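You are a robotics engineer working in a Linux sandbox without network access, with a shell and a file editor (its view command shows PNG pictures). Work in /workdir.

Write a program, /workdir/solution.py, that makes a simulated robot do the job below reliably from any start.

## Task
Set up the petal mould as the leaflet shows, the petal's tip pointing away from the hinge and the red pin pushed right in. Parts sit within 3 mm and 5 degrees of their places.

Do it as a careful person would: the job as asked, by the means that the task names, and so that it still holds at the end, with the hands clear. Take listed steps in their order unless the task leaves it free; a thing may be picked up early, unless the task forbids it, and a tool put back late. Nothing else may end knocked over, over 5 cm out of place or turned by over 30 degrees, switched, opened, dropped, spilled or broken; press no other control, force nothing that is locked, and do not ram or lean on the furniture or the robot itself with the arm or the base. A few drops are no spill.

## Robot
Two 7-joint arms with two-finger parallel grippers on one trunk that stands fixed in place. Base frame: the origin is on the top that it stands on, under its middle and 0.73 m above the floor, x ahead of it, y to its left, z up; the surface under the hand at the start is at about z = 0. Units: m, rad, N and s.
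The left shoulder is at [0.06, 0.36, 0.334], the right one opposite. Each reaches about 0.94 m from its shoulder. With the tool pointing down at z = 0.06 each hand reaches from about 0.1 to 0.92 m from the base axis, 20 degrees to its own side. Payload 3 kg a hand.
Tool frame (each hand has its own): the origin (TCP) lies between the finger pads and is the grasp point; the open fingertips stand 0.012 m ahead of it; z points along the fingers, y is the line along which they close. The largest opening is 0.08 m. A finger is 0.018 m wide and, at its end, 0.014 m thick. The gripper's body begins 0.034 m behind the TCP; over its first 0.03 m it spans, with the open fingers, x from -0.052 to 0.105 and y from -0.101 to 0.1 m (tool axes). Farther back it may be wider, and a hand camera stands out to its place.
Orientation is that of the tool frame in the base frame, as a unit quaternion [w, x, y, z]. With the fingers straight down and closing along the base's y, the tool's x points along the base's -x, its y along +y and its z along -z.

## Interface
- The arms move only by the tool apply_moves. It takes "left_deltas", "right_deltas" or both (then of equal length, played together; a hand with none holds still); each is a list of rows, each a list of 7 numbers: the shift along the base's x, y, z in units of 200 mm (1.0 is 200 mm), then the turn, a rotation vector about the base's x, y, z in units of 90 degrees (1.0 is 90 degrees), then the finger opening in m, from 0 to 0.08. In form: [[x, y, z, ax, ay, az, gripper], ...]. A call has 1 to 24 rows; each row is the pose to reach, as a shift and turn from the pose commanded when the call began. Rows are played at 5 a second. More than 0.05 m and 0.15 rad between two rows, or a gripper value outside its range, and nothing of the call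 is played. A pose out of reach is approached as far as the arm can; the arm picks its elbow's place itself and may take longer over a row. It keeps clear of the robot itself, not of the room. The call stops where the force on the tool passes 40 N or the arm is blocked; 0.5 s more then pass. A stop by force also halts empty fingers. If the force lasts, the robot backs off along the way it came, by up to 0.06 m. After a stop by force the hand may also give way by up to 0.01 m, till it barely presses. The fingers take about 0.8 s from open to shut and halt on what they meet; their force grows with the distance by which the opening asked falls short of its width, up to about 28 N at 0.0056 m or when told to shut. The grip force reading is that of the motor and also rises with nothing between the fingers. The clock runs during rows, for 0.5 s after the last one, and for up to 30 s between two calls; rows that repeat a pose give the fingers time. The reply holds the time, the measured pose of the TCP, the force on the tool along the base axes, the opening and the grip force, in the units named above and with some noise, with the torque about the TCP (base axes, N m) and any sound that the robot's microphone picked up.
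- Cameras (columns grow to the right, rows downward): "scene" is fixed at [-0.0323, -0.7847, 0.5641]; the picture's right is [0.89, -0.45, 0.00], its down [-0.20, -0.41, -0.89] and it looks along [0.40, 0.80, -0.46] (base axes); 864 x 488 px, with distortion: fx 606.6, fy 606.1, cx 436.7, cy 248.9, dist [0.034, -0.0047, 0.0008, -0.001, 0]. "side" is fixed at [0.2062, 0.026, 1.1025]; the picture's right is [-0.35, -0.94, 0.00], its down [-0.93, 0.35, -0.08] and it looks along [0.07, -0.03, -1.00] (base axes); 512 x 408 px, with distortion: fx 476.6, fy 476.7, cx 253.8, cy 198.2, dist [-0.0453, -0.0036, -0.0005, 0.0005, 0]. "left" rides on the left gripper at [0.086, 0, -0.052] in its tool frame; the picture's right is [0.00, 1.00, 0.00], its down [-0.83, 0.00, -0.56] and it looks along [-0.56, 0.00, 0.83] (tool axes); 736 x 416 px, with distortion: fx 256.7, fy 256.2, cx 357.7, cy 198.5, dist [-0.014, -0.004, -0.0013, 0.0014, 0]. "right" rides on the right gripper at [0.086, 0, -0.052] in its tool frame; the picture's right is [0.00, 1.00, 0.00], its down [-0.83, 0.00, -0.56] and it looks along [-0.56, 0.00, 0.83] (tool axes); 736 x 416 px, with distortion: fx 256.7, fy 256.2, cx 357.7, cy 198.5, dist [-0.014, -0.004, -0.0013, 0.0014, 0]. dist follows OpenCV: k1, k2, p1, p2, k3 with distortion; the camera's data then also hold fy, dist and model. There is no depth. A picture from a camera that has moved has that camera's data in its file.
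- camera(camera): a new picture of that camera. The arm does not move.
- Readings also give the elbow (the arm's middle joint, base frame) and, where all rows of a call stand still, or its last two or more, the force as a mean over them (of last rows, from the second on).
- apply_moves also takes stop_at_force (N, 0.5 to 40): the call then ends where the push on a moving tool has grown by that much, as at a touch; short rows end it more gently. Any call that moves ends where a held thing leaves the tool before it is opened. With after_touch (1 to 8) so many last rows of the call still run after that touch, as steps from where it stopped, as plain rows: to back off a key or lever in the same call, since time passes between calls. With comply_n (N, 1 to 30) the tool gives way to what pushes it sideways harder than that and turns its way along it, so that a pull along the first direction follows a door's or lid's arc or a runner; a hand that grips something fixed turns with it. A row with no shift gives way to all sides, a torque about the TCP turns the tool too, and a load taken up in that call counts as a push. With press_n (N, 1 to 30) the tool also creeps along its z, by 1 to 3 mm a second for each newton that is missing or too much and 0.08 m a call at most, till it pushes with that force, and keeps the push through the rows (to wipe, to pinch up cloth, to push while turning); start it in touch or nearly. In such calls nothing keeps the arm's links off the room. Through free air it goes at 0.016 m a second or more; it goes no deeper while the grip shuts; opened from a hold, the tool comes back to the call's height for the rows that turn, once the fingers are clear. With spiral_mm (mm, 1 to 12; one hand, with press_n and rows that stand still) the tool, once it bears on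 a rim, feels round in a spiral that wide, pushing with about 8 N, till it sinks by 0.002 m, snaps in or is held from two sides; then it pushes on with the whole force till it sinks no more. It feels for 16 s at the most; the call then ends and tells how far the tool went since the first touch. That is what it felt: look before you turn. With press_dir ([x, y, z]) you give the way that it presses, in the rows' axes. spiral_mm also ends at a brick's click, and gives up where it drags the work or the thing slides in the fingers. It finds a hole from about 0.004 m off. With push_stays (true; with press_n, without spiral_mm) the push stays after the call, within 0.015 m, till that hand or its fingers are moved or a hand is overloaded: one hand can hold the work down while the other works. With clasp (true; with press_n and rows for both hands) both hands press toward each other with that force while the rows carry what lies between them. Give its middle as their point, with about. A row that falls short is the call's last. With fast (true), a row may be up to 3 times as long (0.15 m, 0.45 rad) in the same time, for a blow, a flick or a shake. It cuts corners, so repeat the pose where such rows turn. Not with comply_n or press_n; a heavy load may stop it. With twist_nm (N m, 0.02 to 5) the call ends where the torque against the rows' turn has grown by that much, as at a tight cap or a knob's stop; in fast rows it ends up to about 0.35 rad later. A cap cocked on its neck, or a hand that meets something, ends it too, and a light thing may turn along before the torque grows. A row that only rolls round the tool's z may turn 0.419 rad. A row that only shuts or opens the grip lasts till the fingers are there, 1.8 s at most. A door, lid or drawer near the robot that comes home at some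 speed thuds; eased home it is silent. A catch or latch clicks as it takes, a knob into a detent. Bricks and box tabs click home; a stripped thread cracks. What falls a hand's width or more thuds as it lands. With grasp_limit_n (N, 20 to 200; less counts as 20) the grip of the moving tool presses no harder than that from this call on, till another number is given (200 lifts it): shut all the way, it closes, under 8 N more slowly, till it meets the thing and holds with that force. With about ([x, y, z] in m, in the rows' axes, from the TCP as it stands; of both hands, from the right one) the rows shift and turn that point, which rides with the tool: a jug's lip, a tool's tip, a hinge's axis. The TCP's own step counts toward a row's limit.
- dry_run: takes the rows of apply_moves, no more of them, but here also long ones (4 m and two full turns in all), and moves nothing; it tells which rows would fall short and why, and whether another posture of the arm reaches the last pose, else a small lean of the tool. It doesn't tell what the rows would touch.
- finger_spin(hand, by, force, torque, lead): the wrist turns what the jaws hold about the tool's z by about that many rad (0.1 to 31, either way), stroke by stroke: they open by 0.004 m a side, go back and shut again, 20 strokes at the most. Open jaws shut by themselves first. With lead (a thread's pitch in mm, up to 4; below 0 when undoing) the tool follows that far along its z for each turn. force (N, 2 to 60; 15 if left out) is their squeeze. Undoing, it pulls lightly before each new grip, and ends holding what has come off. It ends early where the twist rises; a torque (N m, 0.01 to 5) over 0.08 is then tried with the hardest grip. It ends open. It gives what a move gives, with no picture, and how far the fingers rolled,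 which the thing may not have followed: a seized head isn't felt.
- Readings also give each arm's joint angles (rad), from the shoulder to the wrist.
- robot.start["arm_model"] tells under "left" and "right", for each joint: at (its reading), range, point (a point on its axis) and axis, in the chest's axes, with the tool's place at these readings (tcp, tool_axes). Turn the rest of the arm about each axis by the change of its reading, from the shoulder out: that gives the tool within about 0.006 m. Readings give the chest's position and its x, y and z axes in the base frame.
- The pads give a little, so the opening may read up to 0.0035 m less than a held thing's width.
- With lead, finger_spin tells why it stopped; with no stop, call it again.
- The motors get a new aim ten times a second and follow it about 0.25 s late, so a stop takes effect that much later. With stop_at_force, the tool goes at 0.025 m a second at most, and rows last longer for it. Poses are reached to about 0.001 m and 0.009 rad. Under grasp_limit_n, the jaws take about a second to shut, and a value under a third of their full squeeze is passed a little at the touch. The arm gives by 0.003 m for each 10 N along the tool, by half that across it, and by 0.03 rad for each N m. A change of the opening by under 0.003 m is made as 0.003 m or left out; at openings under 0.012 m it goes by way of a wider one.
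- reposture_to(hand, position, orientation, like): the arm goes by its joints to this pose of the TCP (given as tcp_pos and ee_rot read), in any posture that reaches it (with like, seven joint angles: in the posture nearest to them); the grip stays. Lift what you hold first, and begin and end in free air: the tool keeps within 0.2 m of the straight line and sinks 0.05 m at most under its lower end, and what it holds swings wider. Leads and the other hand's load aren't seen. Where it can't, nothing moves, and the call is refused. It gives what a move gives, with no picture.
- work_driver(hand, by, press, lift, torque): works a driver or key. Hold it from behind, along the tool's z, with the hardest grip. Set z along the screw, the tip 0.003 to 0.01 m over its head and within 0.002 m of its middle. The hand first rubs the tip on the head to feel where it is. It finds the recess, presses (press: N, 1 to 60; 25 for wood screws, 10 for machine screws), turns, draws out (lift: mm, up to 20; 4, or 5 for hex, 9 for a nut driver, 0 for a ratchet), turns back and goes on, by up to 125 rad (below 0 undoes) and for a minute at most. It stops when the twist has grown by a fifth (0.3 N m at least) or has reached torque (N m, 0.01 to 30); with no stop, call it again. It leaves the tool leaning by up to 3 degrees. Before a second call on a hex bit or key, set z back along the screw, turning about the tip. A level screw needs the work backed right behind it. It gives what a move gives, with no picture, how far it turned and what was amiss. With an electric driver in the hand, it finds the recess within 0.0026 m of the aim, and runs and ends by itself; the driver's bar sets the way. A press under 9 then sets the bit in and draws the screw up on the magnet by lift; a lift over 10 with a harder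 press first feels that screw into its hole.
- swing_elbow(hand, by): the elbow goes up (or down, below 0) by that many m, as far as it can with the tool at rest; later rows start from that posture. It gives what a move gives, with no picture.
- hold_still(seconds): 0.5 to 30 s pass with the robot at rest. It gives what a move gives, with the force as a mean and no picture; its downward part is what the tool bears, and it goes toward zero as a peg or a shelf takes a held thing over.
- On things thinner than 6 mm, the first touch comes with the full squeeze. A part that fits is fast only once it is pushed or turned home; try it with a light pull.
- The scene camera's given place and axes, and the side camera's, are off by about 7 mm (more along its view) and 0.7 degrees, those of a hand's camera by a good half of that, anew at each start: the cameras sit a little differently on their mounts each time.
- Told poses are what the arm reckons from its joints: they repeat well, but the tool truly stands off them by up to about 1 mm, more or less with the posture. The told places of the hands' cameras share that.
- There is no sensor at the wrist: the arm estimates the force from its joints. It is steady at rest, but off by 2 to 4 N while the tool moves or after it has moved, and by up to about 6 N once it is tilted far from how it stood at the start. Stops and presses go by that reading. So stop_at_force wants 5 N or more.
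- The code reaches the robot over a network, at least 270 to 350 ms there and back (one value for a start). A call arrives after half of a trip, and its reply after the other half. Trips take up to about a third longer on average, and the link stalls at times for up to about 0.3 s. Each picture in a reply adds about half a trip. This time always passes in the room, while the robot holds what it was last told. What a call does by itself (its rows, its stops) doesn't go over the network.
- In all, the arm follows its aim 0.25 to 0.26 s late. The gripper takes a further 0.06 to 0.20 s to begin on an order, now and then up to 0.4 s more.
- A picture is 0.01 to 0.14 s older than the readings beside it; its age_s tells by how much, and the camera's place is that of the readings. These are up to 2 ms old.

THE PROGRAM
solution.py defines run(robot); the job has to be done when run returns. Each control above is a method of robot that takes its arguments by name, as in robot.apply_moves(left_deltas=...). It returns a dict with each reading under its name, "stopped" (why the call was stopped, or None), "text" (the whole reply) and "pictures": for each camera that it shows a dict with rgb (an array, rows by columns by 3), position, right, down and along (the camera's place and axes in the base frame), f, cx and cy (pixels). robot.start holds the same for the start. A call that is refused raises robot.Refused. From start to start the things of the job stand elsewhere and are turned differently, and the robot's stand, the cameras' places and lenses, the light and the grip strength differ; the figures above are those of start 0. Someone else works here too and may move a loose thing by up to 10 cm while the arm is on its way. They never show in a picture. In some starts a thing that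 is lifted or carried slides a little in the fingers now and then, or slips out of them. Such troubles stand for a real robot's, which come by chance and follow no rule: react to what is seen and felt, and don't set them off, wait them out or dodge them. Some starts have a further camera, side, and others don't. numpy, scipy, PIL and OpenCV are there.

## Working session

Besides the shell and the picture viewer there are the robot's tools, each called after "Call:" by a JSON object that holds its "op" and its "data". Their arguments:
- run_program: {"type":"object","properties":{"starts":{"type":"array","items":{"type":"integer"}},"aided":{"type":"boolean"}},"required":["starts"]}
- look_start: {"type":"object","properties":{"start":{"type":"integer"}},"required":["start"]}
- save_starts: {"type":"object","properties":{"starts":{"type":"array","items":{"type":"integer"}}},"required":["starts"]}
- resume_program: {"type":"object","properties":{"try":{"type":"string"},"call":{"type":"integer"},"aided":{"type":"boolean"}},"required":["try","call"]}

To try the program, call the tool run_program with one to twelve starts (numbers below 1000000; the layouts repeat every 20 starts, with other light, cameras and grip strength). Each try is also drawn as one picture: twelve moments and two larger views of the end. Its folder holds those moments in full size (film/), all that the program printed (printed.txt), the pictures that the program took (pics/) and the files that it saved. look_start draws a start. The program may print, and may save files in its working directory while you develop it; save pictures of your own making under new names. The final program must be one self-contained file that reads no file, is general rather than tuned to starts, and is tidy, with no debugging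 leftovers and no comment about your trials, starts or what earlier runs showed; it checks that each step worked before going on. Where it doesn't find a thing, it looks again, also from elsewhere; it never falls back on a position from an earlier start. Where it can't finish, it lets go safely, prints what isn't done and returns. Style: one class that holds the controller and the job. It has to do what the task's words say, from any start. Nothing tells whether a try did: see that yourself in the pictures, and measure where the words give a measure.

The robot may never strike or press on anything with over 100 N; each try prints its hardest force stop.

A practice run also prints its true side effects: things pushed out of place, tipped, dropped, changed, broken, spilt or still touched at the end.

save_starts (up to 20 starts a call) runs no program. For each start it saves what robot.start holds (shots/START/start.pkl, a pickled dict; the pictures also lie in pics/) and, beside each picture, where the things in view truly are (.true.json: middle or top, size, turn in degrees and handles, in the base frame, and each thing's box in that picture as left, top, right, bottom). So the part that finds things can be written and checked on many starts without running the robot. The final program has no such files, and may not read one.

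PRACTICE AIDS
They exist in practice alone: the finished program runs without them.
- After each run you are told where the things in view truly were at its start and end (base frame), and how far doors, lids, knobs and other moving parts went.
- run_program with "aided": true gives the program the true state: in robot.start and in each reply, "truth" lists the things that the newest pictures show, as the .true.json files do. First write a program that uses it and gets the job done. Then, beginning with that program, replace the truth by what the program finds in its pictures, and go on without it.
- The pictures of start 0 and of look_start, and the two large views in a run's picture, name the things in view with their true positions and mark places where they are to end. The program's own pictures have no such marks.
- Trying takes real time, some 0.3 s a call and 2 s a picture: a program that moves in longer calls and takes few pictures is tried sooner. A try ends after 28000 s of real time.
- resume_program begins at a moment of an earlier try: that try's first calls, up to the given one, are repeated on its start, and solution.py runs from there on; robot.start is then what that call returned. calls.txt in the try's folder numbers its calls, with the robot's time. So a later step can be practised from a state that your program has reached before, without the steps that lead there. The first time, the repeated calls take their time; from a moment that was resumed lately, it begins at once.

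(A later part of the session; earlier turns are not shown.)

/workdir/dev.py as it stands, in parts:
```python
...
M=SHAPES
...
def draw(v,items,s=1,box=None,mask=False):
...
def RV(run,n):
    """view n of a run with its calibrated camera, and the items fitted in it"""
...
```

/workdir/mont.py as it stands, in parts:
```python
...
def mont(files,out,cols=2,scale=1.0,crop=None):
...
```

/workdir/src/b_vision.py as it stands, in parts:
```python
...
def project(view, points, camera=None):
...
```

```bash
cd /workdir && cat ed.py ev.sh lg.sh; ls runs | grep 033; ./ev.sh 033_start128 | tail -40
```

```text
import re
class F:
    def __init__(s,p): s.p='src/'+p; s.s=open(s.p).read()
    def rep(s,a,b,n=1):
        assert s.s.count(a)==n,(a,s.s.count(a)); s.s=s.s.replace(a,b)
    def method(s,name,new):
        m=re.search(r'    def '+name+r'\(self.*?(?=\n    def |\n    # ---|\n\nRESUME)',s.s,re.S)
        s.s=s.s[:m.start()]+new.strip('\n')+'\n'+s.s[m.end():]
    def func(s,name,new):
        m=re.search(r'^def '+name+r'\(.*?(?=\n\n\n|\Z)',s.s,re.S|re.M)
        s.s=s.s[:m.start()]+new.strip('\n')+s.s[m.end():]
    def save(s): open(s.p,'w').write(s.s if s.s.endswith('\n') else s.s+'\n')
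#!/bin/bash
# ev.sh RUN... : only the notable events
for r in "$@"; do for d in /workdir/runs/$r*; do echo "== $(basename $d)"; ./lg.sh $(basename $d) 2>/dev/null | awk '/ inspect /{ for(i=1;i<=NF;i++) if($i=="r" && $(i+1)<0.55) print; next} / short /{ gsub(/[][]/,""); if ($3>2) print; next} /left the tool|blocked|passed its|TEXT|aside|no way|refused|MOVED|pinched|NOTE|ROUGH| spot .* r 0\.[0-4]| check .* e 0\.[0-4]| held .* e 0\.[0-4]/' | sed -E 's/ err \[[^]]*\] F \[[^]]*\]//; s/; the commanded.*//; s/\.[0-9]([],])/\1/g; s/ e 0.* MOVED/ M/; s/\(the read.*//; s/(spot [a-z]+) [0-9]+/\1/; s/STOP row [0-9]+ +//' | grep -v "heard: thud" | awk '!(/ M$/ && $1<30)' | cut -c1-110; done; done
#!/bin/bash
# lg.sh RUN [from] [to] : log without routine lines
f=$(ls -d /workdir/runs/$1* | head -1)/log.txt
awk -v a=${2:-0} -v b=${3:-99999} '{n=substr($1,2)+0} n>=a && n<=b' $f | grep -vE "^\[[0-9]+ [0-9]+s\]   move.*(q3 [-0-9.]+|;) $" | awk '!/ spot / || /MOVED/ || $(NF-6)<0.6' | grep -vE "base .* rank 0.00|hardest press|stops so far|head pan" | sed -E 's/, /,/g; s/rank/r/; s/ q7? .*stopped in/ STOP/; s/\((left|right) hand\): the//; s/np.float64//g; s/^\[([0-9]+) [0-9]+s\] +/\1 /; s/-0\.0([],])/0\1/g; s/\.0([],])/\1/g; s/^([0-9]+) (base|held|check) [0-9]+/\1 \2/' | cut -c1-170
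033_start120
033_start121
033_start122
033_start123
033_start126
033_start127
033_start128
033_start129
033_start130
033_start131
033_start136
033_start139
== 033_start128
24 NOTE study grid
38 aside deckle [480,347,9,0,0,90]
59 NOTE dropping grid
67 spot grid [363,319,18,0,0,89] r 0.88 M
114 NOTE dropping sieve
122 spot sieve [271,30,19,0,0,90] r 0.34 M
122 spot sieve [271,30,19,0,0,90] r 0.34 M
122 NOTE looking for sieve
124 spot sieve [178,40,37,-70,-70,67] r 0.20 e 0.56 c 0.56 s 0.81 
125 NOTE looking for sieve
127 spot sieve [162,60,19,0,0,90] r 0.21 e 0.31 c 0.71 s 0.82 
128 NOTE looking for sieve
130 spot sieve [533,188,35,21,16,90] r 0.21 e 0.68 c 0.66 s 0.66 
131 NOTE looking for sieve
133 spot sieve [538,-162,33,71,71,67] r 0.17 e 0.57 c 0.50 s 0.78 
134 NOTE looking for sieve
136 spot sieve [549,142,15,5,-7,92] r 0.34 e 0.84 c 0.73 s 0.56 
137 NOTE looking for sieve
139 spot sieve [273,-130,52,-25,2,3] r 0.28 e 0.90 c 0.45 s 0.75 
140 NOTE looking for sieve
142 spot sieve [160,215,19,0,0,89] r 0.14 e 0.26 c 0.55 s 0.87 
143 NOTE looking for sieve
145 spot sieve [162,72,19,0,0,89] r 0.16 e 0.23 c 0.71 s 0.97 
```

```bash
cd /workdir && ./ev.sh 033_start136 | tail -40; cat t_see.py t_dig.py ov.py
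```

```text
== 033_start136
35 NOTE dropping grid
42 spot grid [318,328,11,5,-0,17] r 0.85 M
42 NOTE study grid
50 way grid left [33,0,9,-1,-157,8] 0.073 0.6 ROUGH
57 way grid left [30,0,8,171,-1,-32] 0.073 0.59 ROUGH
57 no way down left [333,281,251,-175,-26,-15]
57 no way down left [318,329,251,-175,-26,-15]
65 NOTE study grid
75 way grid left [30,0,9,170,-1,-32] 0.073 0.53 ROUGH
78 no way down left [332,281,251,-175,-26,-15]
78 no way down left [317,329,251,-175,-26,-15]
82 NOTE study grid
89 way grid left [30,0,8,171,-1,-32] 0.073 0.1 ROUGH
89 no way down left [333,282,251,-175,-26,-15]
89 no way down left [319,329,251,-175,-26,-15]
93 NOTE study grid
101 way grid left [33,0,9,-1,-157,8] 0.073 0.1 ROUGH
121 aside grid False
121 NOTE put aside grid [300,510,12,0,-3,0]
183 NOTE dropping sieve
191 spot sieve [360,11,19,0,0,91] r 0.74 M
191 spot weight [284,26,111,-2,12,0] r 0.46 M
"""t_see.py RUN name state n1,n2 ... : search a part in saved views (stereo if joined by a comma)"""
from t_dig import *
run,name=sys.argv[1:3]; j=load(f'runs/{run}/state{sys.argv[3]}.pkl'); j.log=lambda *a: print(*[np.round(x) if isinstance(x,np.ndarray) else x for x in a]); j.shot=lambda *a: None
S=pickle.load(open(f'runs/{run}/shots.pkl','rb')); ims=[]
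for a in sys.argv[4:]:
    views=[]
    for n in map(int,a.split(',')):
        v,_=RV(run,n); v.number=n
        if not any(s[0]==n for s in S):
            hand=v.file
            v.camera=v.told@j.mount['left' if 'left' in hand else 'right']
        views.append(v)
    t=time.time(); last=j.where.get(name); j.spot(name,views,anywhere=last is None,together=True); print('   ',np.round(show(j.where[name])),'%.0fs'%(time.time()-t))
    ims+=[draw(v,[(M[name],j.where[name])],1) for v in views]
    if last is not None: j.where[name]=last
mont(ims,'v/m.png',2)
from dev import *
import sys
from t_plan import R
def load(f):
    j=PetalMould(R()); vars(j).update(pickle.load(open(f,'rb'))); j.tool=lambda h: j.station(h)
    j.stands={n:(STANDS[n],T) for n,(s,T) in j.stands.items()}
    return j
def desc(w,j,n):
    t=j.where[n]@w.grip.pose
    return f'{w.hand} tcp {np.round(t[:3,3]*1000)} head {np.degrees(yaw_of(t)):.0f} tilt {180-np.degrees(tilt_of(t)):.0f} w {w.grip.width*1000:.0f} o {w.opening*1000:.0f} m {w.merit:.1f}'+' ROUGH'*w.grip.rough
if __name__=='__main__':
  for a in sys.argv[1:]:
    f=a if a.endswith('pkl') else sorted(glob.glob(f'runs/{a}/state*.pkl'),key=lambda f:int(f.split('state')[1][:-4]))[-1]
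    j=load(f); n=[n for n in SEATS if n not in j.seated][0]; done=[]
    def approach(o,plan):
        w=plan(SIDES)
        if w is None: print('   study',o); return None
        s='   '+o+' '+desc(w,j,o)
        if hasattr(w,'spin'): done.append(1); s+=' IN'
        elif w.drag is not None: s+=f' DRAG {np.round(w.drag*1000)}'; j.where[o]=flattened(pose(w.drag)@j.where[o],(0,))
        elif w.spot is not None: s+=f' TO {np.round(show(w.spot))}'; j.where[o]=w.spot
        else: s+=' rest %.0f'%np.degrees(tilt_of(resting(M[o],w.grip.pose,w.grip.width))); j.where[o]=next(j.free_spots(o,j.where[o]))
        print(s,'%.0fs'%(time.time()-t))
    j.approach=approach
    print(f,n,np.round(show(j.where[n])))
    for k in range(6):
        t=time.time()
        try: j.bring(n,j.ways_in(n),False)
        except RuntimeError as e: print('   !!',e); break
        if done: break
"""ov.py RUN cols scale crop|- n n n : overlays of fitted models on the run's pictures"""
from dev import *
import sys,pickle
d=glob.glob(f'runs/{int(sys.argv[1]):03d}_*')[0] if sys.argv[1].isdigit() else glob.glob(f'runs/{sys.argv[1]}')[0]
cols=int(sys.argv[2]); sc=float(sys.argv[3]); box=None if sys.argv[4]=='-' else [int(x) for x in sys.argv[4].split(',')]
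S=pickle.load(open(d+'/shots.pkl','rb'))
cams=[int(l.split()[0]) for l in open(d+'/calls.txt') if 'camera' in l]
pics=[f for f in sorted(glob.glob(d+'/pics/*.png'),key=lambda f:int(f.split('/')[-1].split('_')[0])) if '/000_' not in f]
ims=[]
for a in sys.argv[5:]:
    n=int(a.rstrip('r')); f=pics[cams.index(n)-len(cams)]
    ss=[s for s in S if s[0]==n]
    v=V(f,opening=ss[0][2] if ss else 0.08); items={}
    for s in ss: v.camera=s[1]; items.update(dict(s[3]))
    v.name=str(n)
    ims.append(draw(v,[] if a.endswith('r') else [(M[k],T) for k,T in items.items()],sc,box))
mont(ims,'v/m.png',cols)
```

```bash
cd /workdir && python3 ov.py 033_start128 3 0.7 - 121r 122r 124r 127r 130r 133r 136r 139r 142r; ls runs/033_start128 runs/033_start128/film; cat dev.py
```

```text
runs/033_start128:
calls.txt
film
film.png
log.txt
pics
printed.txt
shots.pkl
solution.py
state102.pkl
state122.pkl
state24.pkl
state49.pkl
state67.pkl

runs/033_start128/film:
00_0s.png
01_45s.png
02_62s.png
03_86s.png
04_143s.png
05_168s.png
06_192s.png
07_235s.png
08_283s.png
09_368s.png
10_420s.png
11_481s.png
import json,glob,cv2,numpy as np,time
np.set_printoptions(suppress=True,precision=2,linewidth=200)
exec(open('src/a_geometry.py').read()+open('src/b_vision.py').read()+open('src/c_job.py').read())
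from mont import mont
M=SHAPES
def pic(f):
    j=json.load(open(f[:-4]+'.json')); j['rgb']=cv2.imread(f)[...,::-1].copy(); return j
def V(f,mount=np.eye(4),opening=0.08):
    p=pic(f); told=pose(p['position']); told[:3,:3]=np.column_stack([p['right'],p['down'],p['along']]); v=make_view(p,told@inverse(pose((0.0865, 0, -0.052), (0, -34.2 * DEG, 0)) @ yawed(np.pi / 2)),opening,mount,np.array([67.,88,113])); v.bgr=p['rgb'][...,::-1].copy(); v.name=f.split('/')[-1][:-4]; v.file=f; return v
def F(d): return [f for f in sorted(glob.glob(f'runs/{d}*/pics/*.png')) if '/000_' not in f]
NAMES={'drain grid':'grid','wire sieve plate':'sieve','petal deckle':'deckle','petal plunger':'plunger','press lever':'lever','hinge pin':'pin','iron weight':'weight','mould base':'base','petal mould leaflet':'leaflet'}
def truth(i):
    d={}
    for f in glob.glob(f'shots/{i%20}/pics/*.true.json'):
        for t in json.load(open(f))['things']:
            if t['name'] in NAMES:
                n=NAMES[t['name']]; c=np.array(t['centre'],float)
                if n!='pin': c[2]-=t['size'][2]/2
                d[n]=yawed(0 if n=='pin' else np.radians(t['yaw']),c)
    d['leaflet']=d['leaflet']@yawed(np.pi/2)@pose((-0.0965,0,0))
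    d['base']=yawed(-np.pi/2,(0.275,d['grid'][1,3]-0.285,0.009))
    return d
def draw(v,items,s=1,box=None,mask=False):
    im=v.bgr.copy()
    if mask: im[(v.free<0.5)&(cv2.dilate(v.free,np.ones((3,3)))>0.5)]=(0,0,255)
    box=np.array(box if box is not None else (0,0,736,416))
    im=cv2.resize(im[box[1]:box[3],box[0]:box[2]],None,fx=s,fy=s,interpolation=cv2.INTER_CUBIC)
    for k,(sh,T) in enumerate(items):
        i,_=shown_edges(v,sh,T,[it for j,it in enumerate(items) if j!=k])
        for u in (project(v,carried(T,sh.points[i]))-box[:2]+0.5)*s-0.5: cv2.circle(im,(int(u[0]*16),int(u[1]*16)),8,(0,255,0),-1,cv2.LINE_AA,4)
    cv2.putText(im,v.name,(3,14),0,0.5,(0,255,255),1); return im
def show(T): return np.r_[T[:3,3]*1000,np.degrees(yaw_of(T)),np.degrees(tilt_of(T))]
import pickle
def RV(run,n):
    """view n of a run with its calibrated camera, and the items fitted in it"""
    d=glob.glob(f'runs/{int(run):03d}_*')[0] if str(run).isdigit() else glob.glob(f'runs/{run}')[0]
    S=[s for s in pickle.load(open(d+'/shots.pkl','rb')) if s[0]==n]
    cams=[int(l.split()[0]) for l in open(d+'/calls.txt') if 'camera' in l]
    pics=[f for f in sorted(glob.glob(d+'/pics/*.png'),key=lambda f:int(f.split('/')[-1].split('_')[0])) if '/000_' not in f]
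    v=V(pics[cams.index(n)-len(cams)],opening=S[0][2] if S else 0.08); items={}
    for s in S:
        v.camera=s[1]; items.update(dict(s[3]))
        if len(s)>4: v.tool=s[4]
    v.name=str(n); return v,items
```

View /workdir/v/m.png

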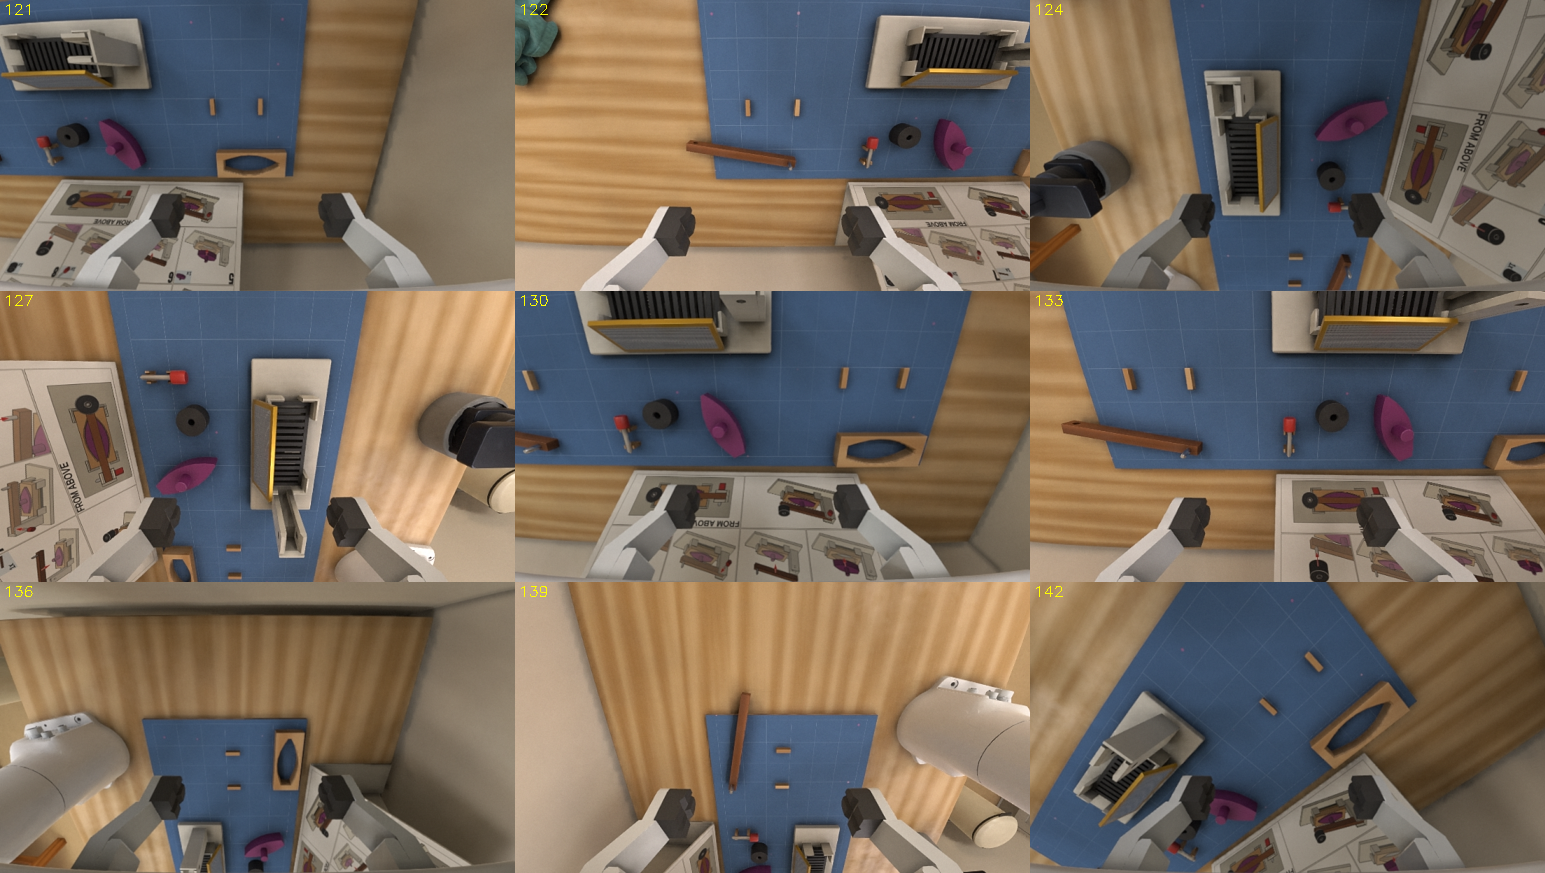

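```bash
cd /workdir && ./lg.sh 033_start136 176 200; python3 ov.py 033_start136 2 1 - 190 191; cat runs/033_start136/printed.txt | tail -5
```

```text
179 check [0.8,-0.2,-0.5,0,-0.2,0] r 0.95 e 0.95 c 1.00 s 1.00
183 NOTE dropping sieve
184 move right 11 [355.7,43.3,91.5,127,-127,0] err [4.4,-87,-10.3,-0.1,0,-0.1] F [-0.1,0.1,0.7] w 0.069 q [0.81,0.31,0.12,2.39,-0.08,0.45,-0.58] elbow [173,-227,610] ; dr
188 reposture right [0.3,-0.6,-0.1,-0.3,-0.1,-0.2] q [0.48,-0.34,-0.01,2.54,0.13,1.18,0.41] ; 
191 spot sieve 190 [360.2,11.4,19.1,0,0,91.8] r 0.74 e 0.79 c 1.00 s 0.74 MOVED
191 spot weight 191 [284.8,26,111.6,-2.8,12.1,0.1] r 0.46 e 0.56 c 1.00 s 1.00 MOVED
191 state saved
Stopped: neither hand can reach the seat of the sieve. Not in place: sieve, deckle, plunger, lever, pin, weight
```

View /workdir/v/m.png

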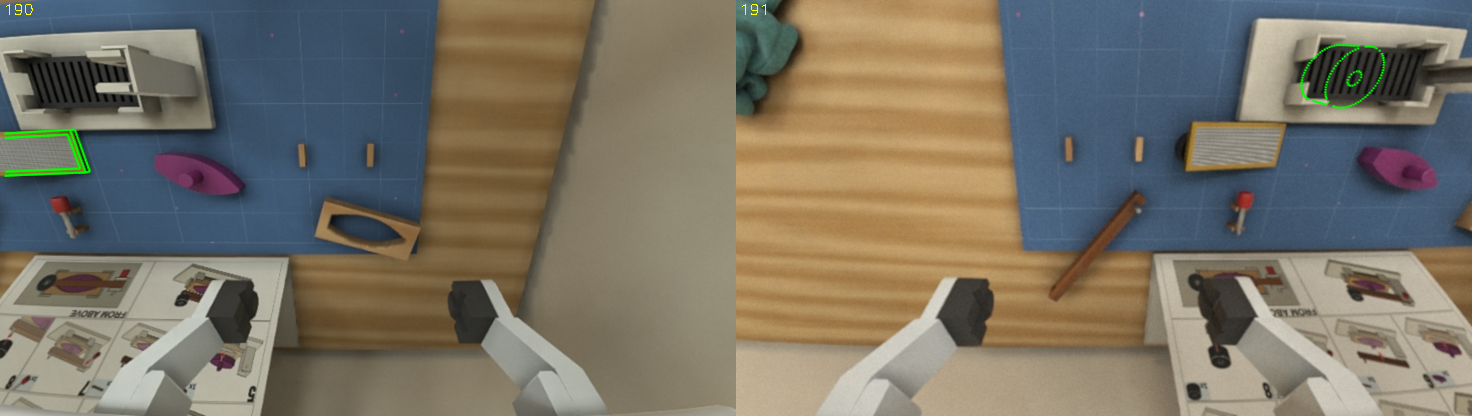

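```bash
cd /workdir && cp -r src src_bak_0600 && grep -E "^\[(11[0-9]|12[0-2]) " runs/033_start128/log.txt | cut -c1-150; grep -hE "spot pin|check" runs/033_start131/log.txt | grep -A1 "spot pin" | tail -32 | cut -c1-130
```

```text
[110 293s] check 110 [0.1, 0.2, -0.1, -0.1, -0.1, -0.0] rank 0.92 e 0.98 c 0.98 s 0.83
[111 295s]   move right 1 [364.6, -260.6, 31.5, -127.3, 126.9, -0.7] err [-0.3, 0.3, -0.2, -0.1, -0.5, 0.3] F [-0.4, 1.5, 0.4] w 0.0549 q [0.38, 0.23,
[112 297s]   move right 4 [364.8, -260.7, 52.1, -127.2, 126.9, -0.5] err [-0.1, 0.2, 0.4, 0.0, -0.5, 0.3] F [0.5, 1.2, -1.6] w 0.0549 q [0.52, 0.14, -
[113 301s]   move right 13 [348.4, 29.9, 101.5, -127.6, 126.5, -1.3] err [-0.1, 0.4, -0.4, -0.1, -0.5, 0.4] F [0.7, 0.1, -1.4] w 0.0549 q [1.07, 0.25,
[114 301s] held 114 slid [-0.1, 0.1, -0.0, -0.1, 0.0, -0.1] rank 0.89 e 0.97 c 0.99 s 0.72
[114 301s] base 114 [275.5, 34.4, 8.9, 0.0, -0.0, -90.2] rank 0.50 e 0.87 c 0.80 s 0.26
[114 301s] NOTE dropping sieve
[115 303s]   move right 7 [283.7, 29.9, 82.2, -127.4, 126.7, -1.3] err [8.1, 0.4, 2.6, -0.1, -0.4, 0.3] F [0.1, -0.2, -0.3] w 0.0681 q [1.15, 0.23, -0
[116 305s]   move right 1 [283.8, 29.9, 82.2, -127.4, 126.7, -1.3] err [0.1, 0.0, 0.0, 0.0, 0.0, 0.0] F [0.2, 0.0, 0.1] w 0.0651 q [1.15, 0.23, -0.09,
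[117 307s]   move right 5 [283.2, 29.5, 122.2, -127.4, 126.7, -1.3] err [0.1, -0.6, 0.0, 0.0, 0.0, 0.0] F [0.7, 1.5, -0.5] w 0.0651 q [1.14, 0.12, -0.
[118 309s]   move right 6 [282.8, 30.1, 209.7, -127.6, 126.7, -1.1] err [-0.3, -0.0, -0.3, -0.0, 0.2, 0.1] F [-0.8, 0.2, -1.4] w 0.0651 q [1.13, -0.1,
[119 311s]   reposture right [-0.4, -0.4, 0.2, -0.5, -0.1, 0.2] q [0.39, -0.46, -0.16, 2.64, 0.0, 1.21, 0.26] ; 
[120 313s]   move right 1 [380.3, -273.5, 279.8, -0.0, -165.1, -0.3] err [0.0, 0.1, 0.1, -0.2, -0.0, 0.3] F [1.4, 3.1, -0.8] w 0.0801 q [0.39, -0.46, 
[122 313s] spot sieve 121 [271.3, 30.4, 19.0, -0.0, -0.0, 90.0] rank 0.34 e 0.99 c 0.70 s 0.05 MOVED
[122 313s] spot sieve 121 [271.3, 30.4, 19.0, -0.0, -0.0, 90.0] rank 0.34 e 0.99 c 0.70 s 0.05 MOVED
[122 313s] state saved
[122 313s] NOTE looking for sieve
[319 800s] check 319 [-0.7, 0.0, -0.2, 0.0, -0.0, -0.4] rank 0.47 e 0.77 c 0.61 s 0.97
[330 819s] spot pin 330 [340.3, -117.8, 27.0, 0.0, 0.0, -92.8] rank 0.73 e 0.73 c 1.00 s 0.98 MOVED
[338 841s] spot pin 338 [347.9, -114.3, 26.9, 0.0, 0.0, -85.7] rank 0.52 e 0.53 c 1.00 s 0.97 MOVED
[346 874s] spot pin 346 [342.7, -112.0, 15.1, -2.7, 19.6, -87.9] rank 0.57 e 0.68 c 1.00 s 0.97 MOVED
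[352 906s] check 352 [0.8, -0.2, -0.1, -0.0, 0.1, -0.2] rank 0.44 e 0.60 c 0.73 s 0.97
[372 946s] spot pin 372 [400.2, -26.5, 13.2, -11.8, 22.8, 144.8] rank 0.57 e 0.68 c 1.00 s 0.96 
[379 986s] spot pin 379 [400.1, -26.4, 18.4, -7.4, 2.6, 148.1] rank 0.58 e 0.68 c 1.00 s 0.97 
[386 1016s] spot pin 386 [401.4, -26.5, 13.1, -26.8, -24.9, 147.5] rank 0.58 e 0.68 c 1.00 s 0.97 
[393 1047s] spot pin 393 [399.5, -26.8, 16.6, -8.9, 4.1, 149.4] rank 0.65 e 0.75 c 1.00 s 0.96 
[397 1059s] check 397 [0.2, 0.0, -0.4, -0.0, 0.1, 0.3] rank 0.73 e 0.85 c 0.89 s 0.86
[411 1083s] spot pin 410 [409.4, -35.9, 8.0, -0.0, 0.0, 151.3] rank 0.69 e 0.75 c 1.00 s 0.98 MOVED
[416 1099s] spot pin 416 [406.2, -24.5, 14.7, -15.8, 3.0, 153.6] rank 0.58 e 0.68 c 1.00 s 0.98 MOVED
[424 1130s] spot pin 424 [406.0, -24.6, 13.7, -25.3, -32.0, 151.9] rank 0.56 e 0.67 c 1.00 s 0.97 
[431 1168s] spot pin 431 [405.7, -24.6, 15.2, -20.4, -33.5, 152.4] rank 0.61 e 0.71 c 1.00 s 0.97 
[436 1187s] spot pin 436 [406.1, -25.2, 13.7, -25.0, -32.3, 154.0] rank 0.60 e 0.70 c 1.00 s 0.97 
[440 1200s] check 440 [-0.4, -0.8, -0.1, 0.0, 0.0, -0.8] rank 0.72 e 0.75 c 0.97 s 0.97
[458 1235s] spot pin 458 [398.4, -28.3, 13.7, -29.5, -36.3, 143.4] rank 0.55 e 0.66 c 1.00 s 0.97 
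[465 1278s] spot pin 465 [395.7, -30.1, 17.4, -6.9, 1.0, 149.6] rank 0.58 e 0.69 c 1.00 s 0.97 
[469 1297s] check 469 [0.2, -0.7, -0.7, -0.0, 0.1, -1.7] rank 0.59 e 0.68 c 0.89 s 0.88
[487 1327s] spot pin 487 [404.7, -31.1, 13.5, -12.2, 20.3, 145.3] rank 0.58 e 0.69 c 1.00 s 0.97 
[494 1369s] spot pin 494 [404.2, -30.8, 16.3, -9.5, 1.8, 149.2] rank 0.58 e 0.69 c 1.00 s 0.97 
[499 1399s] spot pin 499 [405.0, -31.4, 13.8, -15.9, 5.0, 149.7] rank 0.60 e 0.71 c 1.00 s 0.97 
[506 1432s] spot pin 506 [404.1, -31.7, 15.6, -12.0, 5.0, 150.5] rank 0.61 e 0.72 c 1.00 s 0.97 
[510 1459s] check 510 [-0.2, -0.4, 0.3, -0.0, -0.2, -1.1] rank 0.71 e 0.82 c 0.89 s 0.86
[529 1491s] spot pin 529 [402.1, -30.0, 12.5, -22.2, -11.3, 148.0] rank 0.57 e 0.68 c 1.00 s 0.97 
[536 1528s] spot pin 536 [399.5, -30.8, 16.4, -7.8, 0.4, 152.5] rank 0.61 e 0.72 c 1.00 s 0.96 
[540 1557s] check 540 [0.5, 0.3, -0.2, 0.0, 0.1, 0.2] rank 0.53 e 0.61 c 0.89 s 0.88
[557 1584s] spot pin 557 [405.5, -30.0, 13.9, -10.8, 24.9, 144.1] rank 0.55 e 0.66 c 1.00 s 0.97 
[564 1621s] spot pin 564 [403.7, -31.2, 17.3, -7.7, 2.6, 152.1] rank 0.58 e 0.69 c 1.00 s 0.96 
[568 1655s] check 568 [0.8, -0.0, -0.9, 0.0, 0.1, 0.2] rank 0.50 e 0.58 c 0.89 s 0.88
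[585 1683s] spot pin 585 [404.6, -30.0, 12.7, -17.2, 5.4, 146.9] rank 0.57 e 0.68 c 1.00 s 0.97 
[590 1708s] check 590 [-1.0, 1.2, 0.4, 0.0, -0.2, 1.8] rank 0.55 e 0.71 c 0.78 s 0.97
```

```bash
cd /workdir && ./ev.sh 033_start131 | tail -32; ./ev.sh 033_start120 | tail -60
```

```text
271 NOTE put aside lever [342,-250,11,-5,-19,148]
275 held slid [-5,-0,-0,1,-4,-1] r 0.14 e 0.23 c 0.69 s 0.57
284 spot lever [345,-242,8,0,0,154] r 0.96 M
322 NOTE dropping pin
330 spot pin [340,-117,27,0,0,-92] r 0.73 M
330 NOTE study pin
338 spot pin [347,-114,26,0,0,-85] r 0.52 M
338 way pin right [6,0,3,180,0,0] 0.024 1.72 ROUGH
346 spot pin [342,-112,15,-2,19,-87] r 0.57 M
355 aside pin False
355 NOTE put aside pin [402,-30,17,0,0,150]
372 way pin left [-8,1,5,-2,165,-20] 0.034 1.61 ROUGH
386 way pin left [-8,-2,5,4,162,33] 0.033 1.46 ROUGH
399 aside pin [402,-30,17,0,0,150]
411 spot pin [409,-35,8,0,0,151] r 0.69 M
411 NOTE study pin
416 spot pin [406,-24,14,-15,3,153] r 0.58 M
424 way pin left [-7,-2,5,4,163,38] 0.033 1.42 ROUGH
431 way pin left [-16,-2,4,-152,2,-12] 0.034 1.39 ROUGH
442 aside pin False
442 NOTE put aside pin [402,-30,16,-13,-14,149]
454 NOTE study pin
458 way pin right [-8,-3,4,5,160,46] 0.034 1.44 ROUGH
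471 aside pin [402,-30,17,0,0,150]
487 way pin left [-8,1,5,-2,166,-17] 0.033 1.58 ROUGH
513 aside pin [402,-30,17,0,0,150]
529 way pin right [-15,-1,5,2,165,18] 0.034 1.55 ROUGH
542 aside pin [402,-30,17,0,0,150]
557 way pin right [-8,1,5,-2,165,-23] 0.034 1.6 ROUGH
570 aside pin [402,-30,17,0,0,150]
625 NOTE dropping weight
633 spot weight [402,-104,9,0,0,4] r 0.92 M
247 NOTE study deckle
262 aside deckle [462,327,9,0,0,60]
284 NOTE dropping deckle
292 spot deckle [438,286,13,8,2,42] r 0.79 M
292 NOTE study deckle
306 aside deckle [422,187,9,0,0,60]
307 move left 7 [408,165,51,155,90,0] w 0.0261 held thing left the tool
314 spot deckle [424,204,9,0,0,57] r 0.84 M
358 move left 17 [422,28,96,170,49,3] w 0.0 held thing left the tool
365 spot plunger [421,17,8,0,0,134] r 0.80 M
377 NOTE dropping plunger
385 spot plunger [371,25,8,0,0,-133] r 0.78 M
423 NOTE dropping lever
431 spot lever [433,-343,8,0,0,-84] r 0.87 M
469 NOTE dropping pin
477 spot pin [391,13,27,0,0,-14] r 0.70 M
482 spot pin [390,2,15,3,9,-21] r 0.56 M
482 way pin left [3,0,8,177,0,15] 0.024 1.43 ROUGH
497 aside pin [402,7,17,0,0,0]
499 move left 7 [375,7,89,-179,7,3] w 0.0 held thing left the tool
507 spot pin [328,31,8,0,0,159] r 0.65 M
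507 NOTE study pin
515 spot pin [368,7,16,-2,7,-14] r 0.59 M
515 way pin left [18,-0,7,-176,0,-11] 0.024 1.28 ROUGH
531 aside pin False
531 NOTE put aside pin [402,67,16,13,-18,-148]
534 move left 20 [389,40,86,-65,-156,-4] w 0.0 held thing left the tool
541 spot pin [388,34,27,0,0,120] r 0.77 M
545 spot pin [391,28,17,-8,5,120] r 0.53 M
545 way pin left [-21,0,8,173,0,43] 0.034 1.48 ROUGH
557 aside pin False
557 NOTE put aside pin [382,167,17,0,0,150]
575 way pin left [-24,1,4,166,2,19] 0.034 1.46 ROUGH
588 aside pin False
588 NOTE put aside pin [382,167,17,-1,2,150]
600 spot pin [377,176,27,0,0,149] r 0.70 M
606 spot pin [382,170,13,-28,-43,148] r 0.56 M
606 way pin left [-17,-3,4,-143,5,-15] 0.034 1.33 ROUGH
619 aside pin False
619 NOTE put aside pin [402,147,16,-24,1,29]
633 spot pin [408,139,8,0,0,35] r 0.67 M
633 NOTE study pin
640 spot pin [405,145,16,9,11,30] r 0.58 M
640 way pin left [-16,1,5,167,1,12] 0.034 1.54 ROUGH
646 way pin left [6,1,7,-1,170,-17] 0.023 1.26 ROUGH
660 aside pin False
660 NOTE put aside pin [402,127,17,0,0,180]
674 spot pin [397,135,27,0,0,173] r 0.59 M
680 spot pin [404,128,17,0,0,179] r 0.56 M
692 spot pin [405,122,9,-9,34,173] r 0.61 M
692 NOTE study pin
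696 way pin left [-7,2,5,-3,164,-37] 0.033 1.43 ROUGH
709 aside pin False
709 NOTE put aside pin [402,107,17,-0,1,150]
763 NOTE dropping weight
771 spot weight [372,-94,9,0,0,3] r 0.90 M
790 move right 7 [380,-72,115,148,-101,0] w 0.0222 held thing left the tool
797 spot weight [379,-74,9,0,0,-3] r 0.89 M
811 move right 7 [380,-62,122,150,-98,0] w 0.0195 held thing left the tool
818 spot weight [373,-76,9,0,0,-3] r 0.87 M
```

```bash
cd /workdir && cat > t_pin.py <<'EOF'
from dev import *
import sys
run=sys.argv[1]; ims=[]
for n in map(int,sys.argv[2:]):
    v,items=RV(run,n); T=items['pin']; c=project(v,T[None,:3,3])[0].astype(int)
    w=55; box=[max(0,c[0]-w),max(0,c[1]-w),c[0]+w,c[1]+w]
    ims+=[draw(v,[],3.4,box),draw(v,[(M['pin'],T)],3.4,box)]
mont(ims,'v/m.png',4)
EOF
python3 t_pin.py 033_start131 379 386 393 397 465 469; grep -h "spot pin" runs/032_start10[23]/log.txt | cut -c1-110 | head
```

```text
[6 8s] spot pin 6 [448.3, -75.0, 27.0, -0.0, -0.0, -0.4] rank 0.77 e 0.77 c 1.00 s 0.98 
[22 88s] spot pin 22 [451.4, -71.6, 27.0, 0.0, 0.0, -1.2] rank 0.75 e 0.75 c 1.00 s 0.98 
[189 392s] spot pin 189 [451.6, -70.4, 26.9, -0.0, -0.0, 0.1] rank 0.71 e 0.72 c 1.00 s 0.97 
[6 8s] spot pin 5 [451.4, -126.8, 27.0, -0.0, -0.0, 1.1] rank 0.75 e 0.75 c 1.00 s 0.99 
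[24 89s] spot pin 24 [452.3, -119.8, 27.0, 0.0, -0.0, -1.0] rank 0.74 e 0.75 c 1.00 s 0.98 
[239 508s] spot pin 239 [452.5, -119.3, 26.9, 0.0, 0.0, 0.0] rank 0.62 e 0.62 c 1.00 s 0.97 
```

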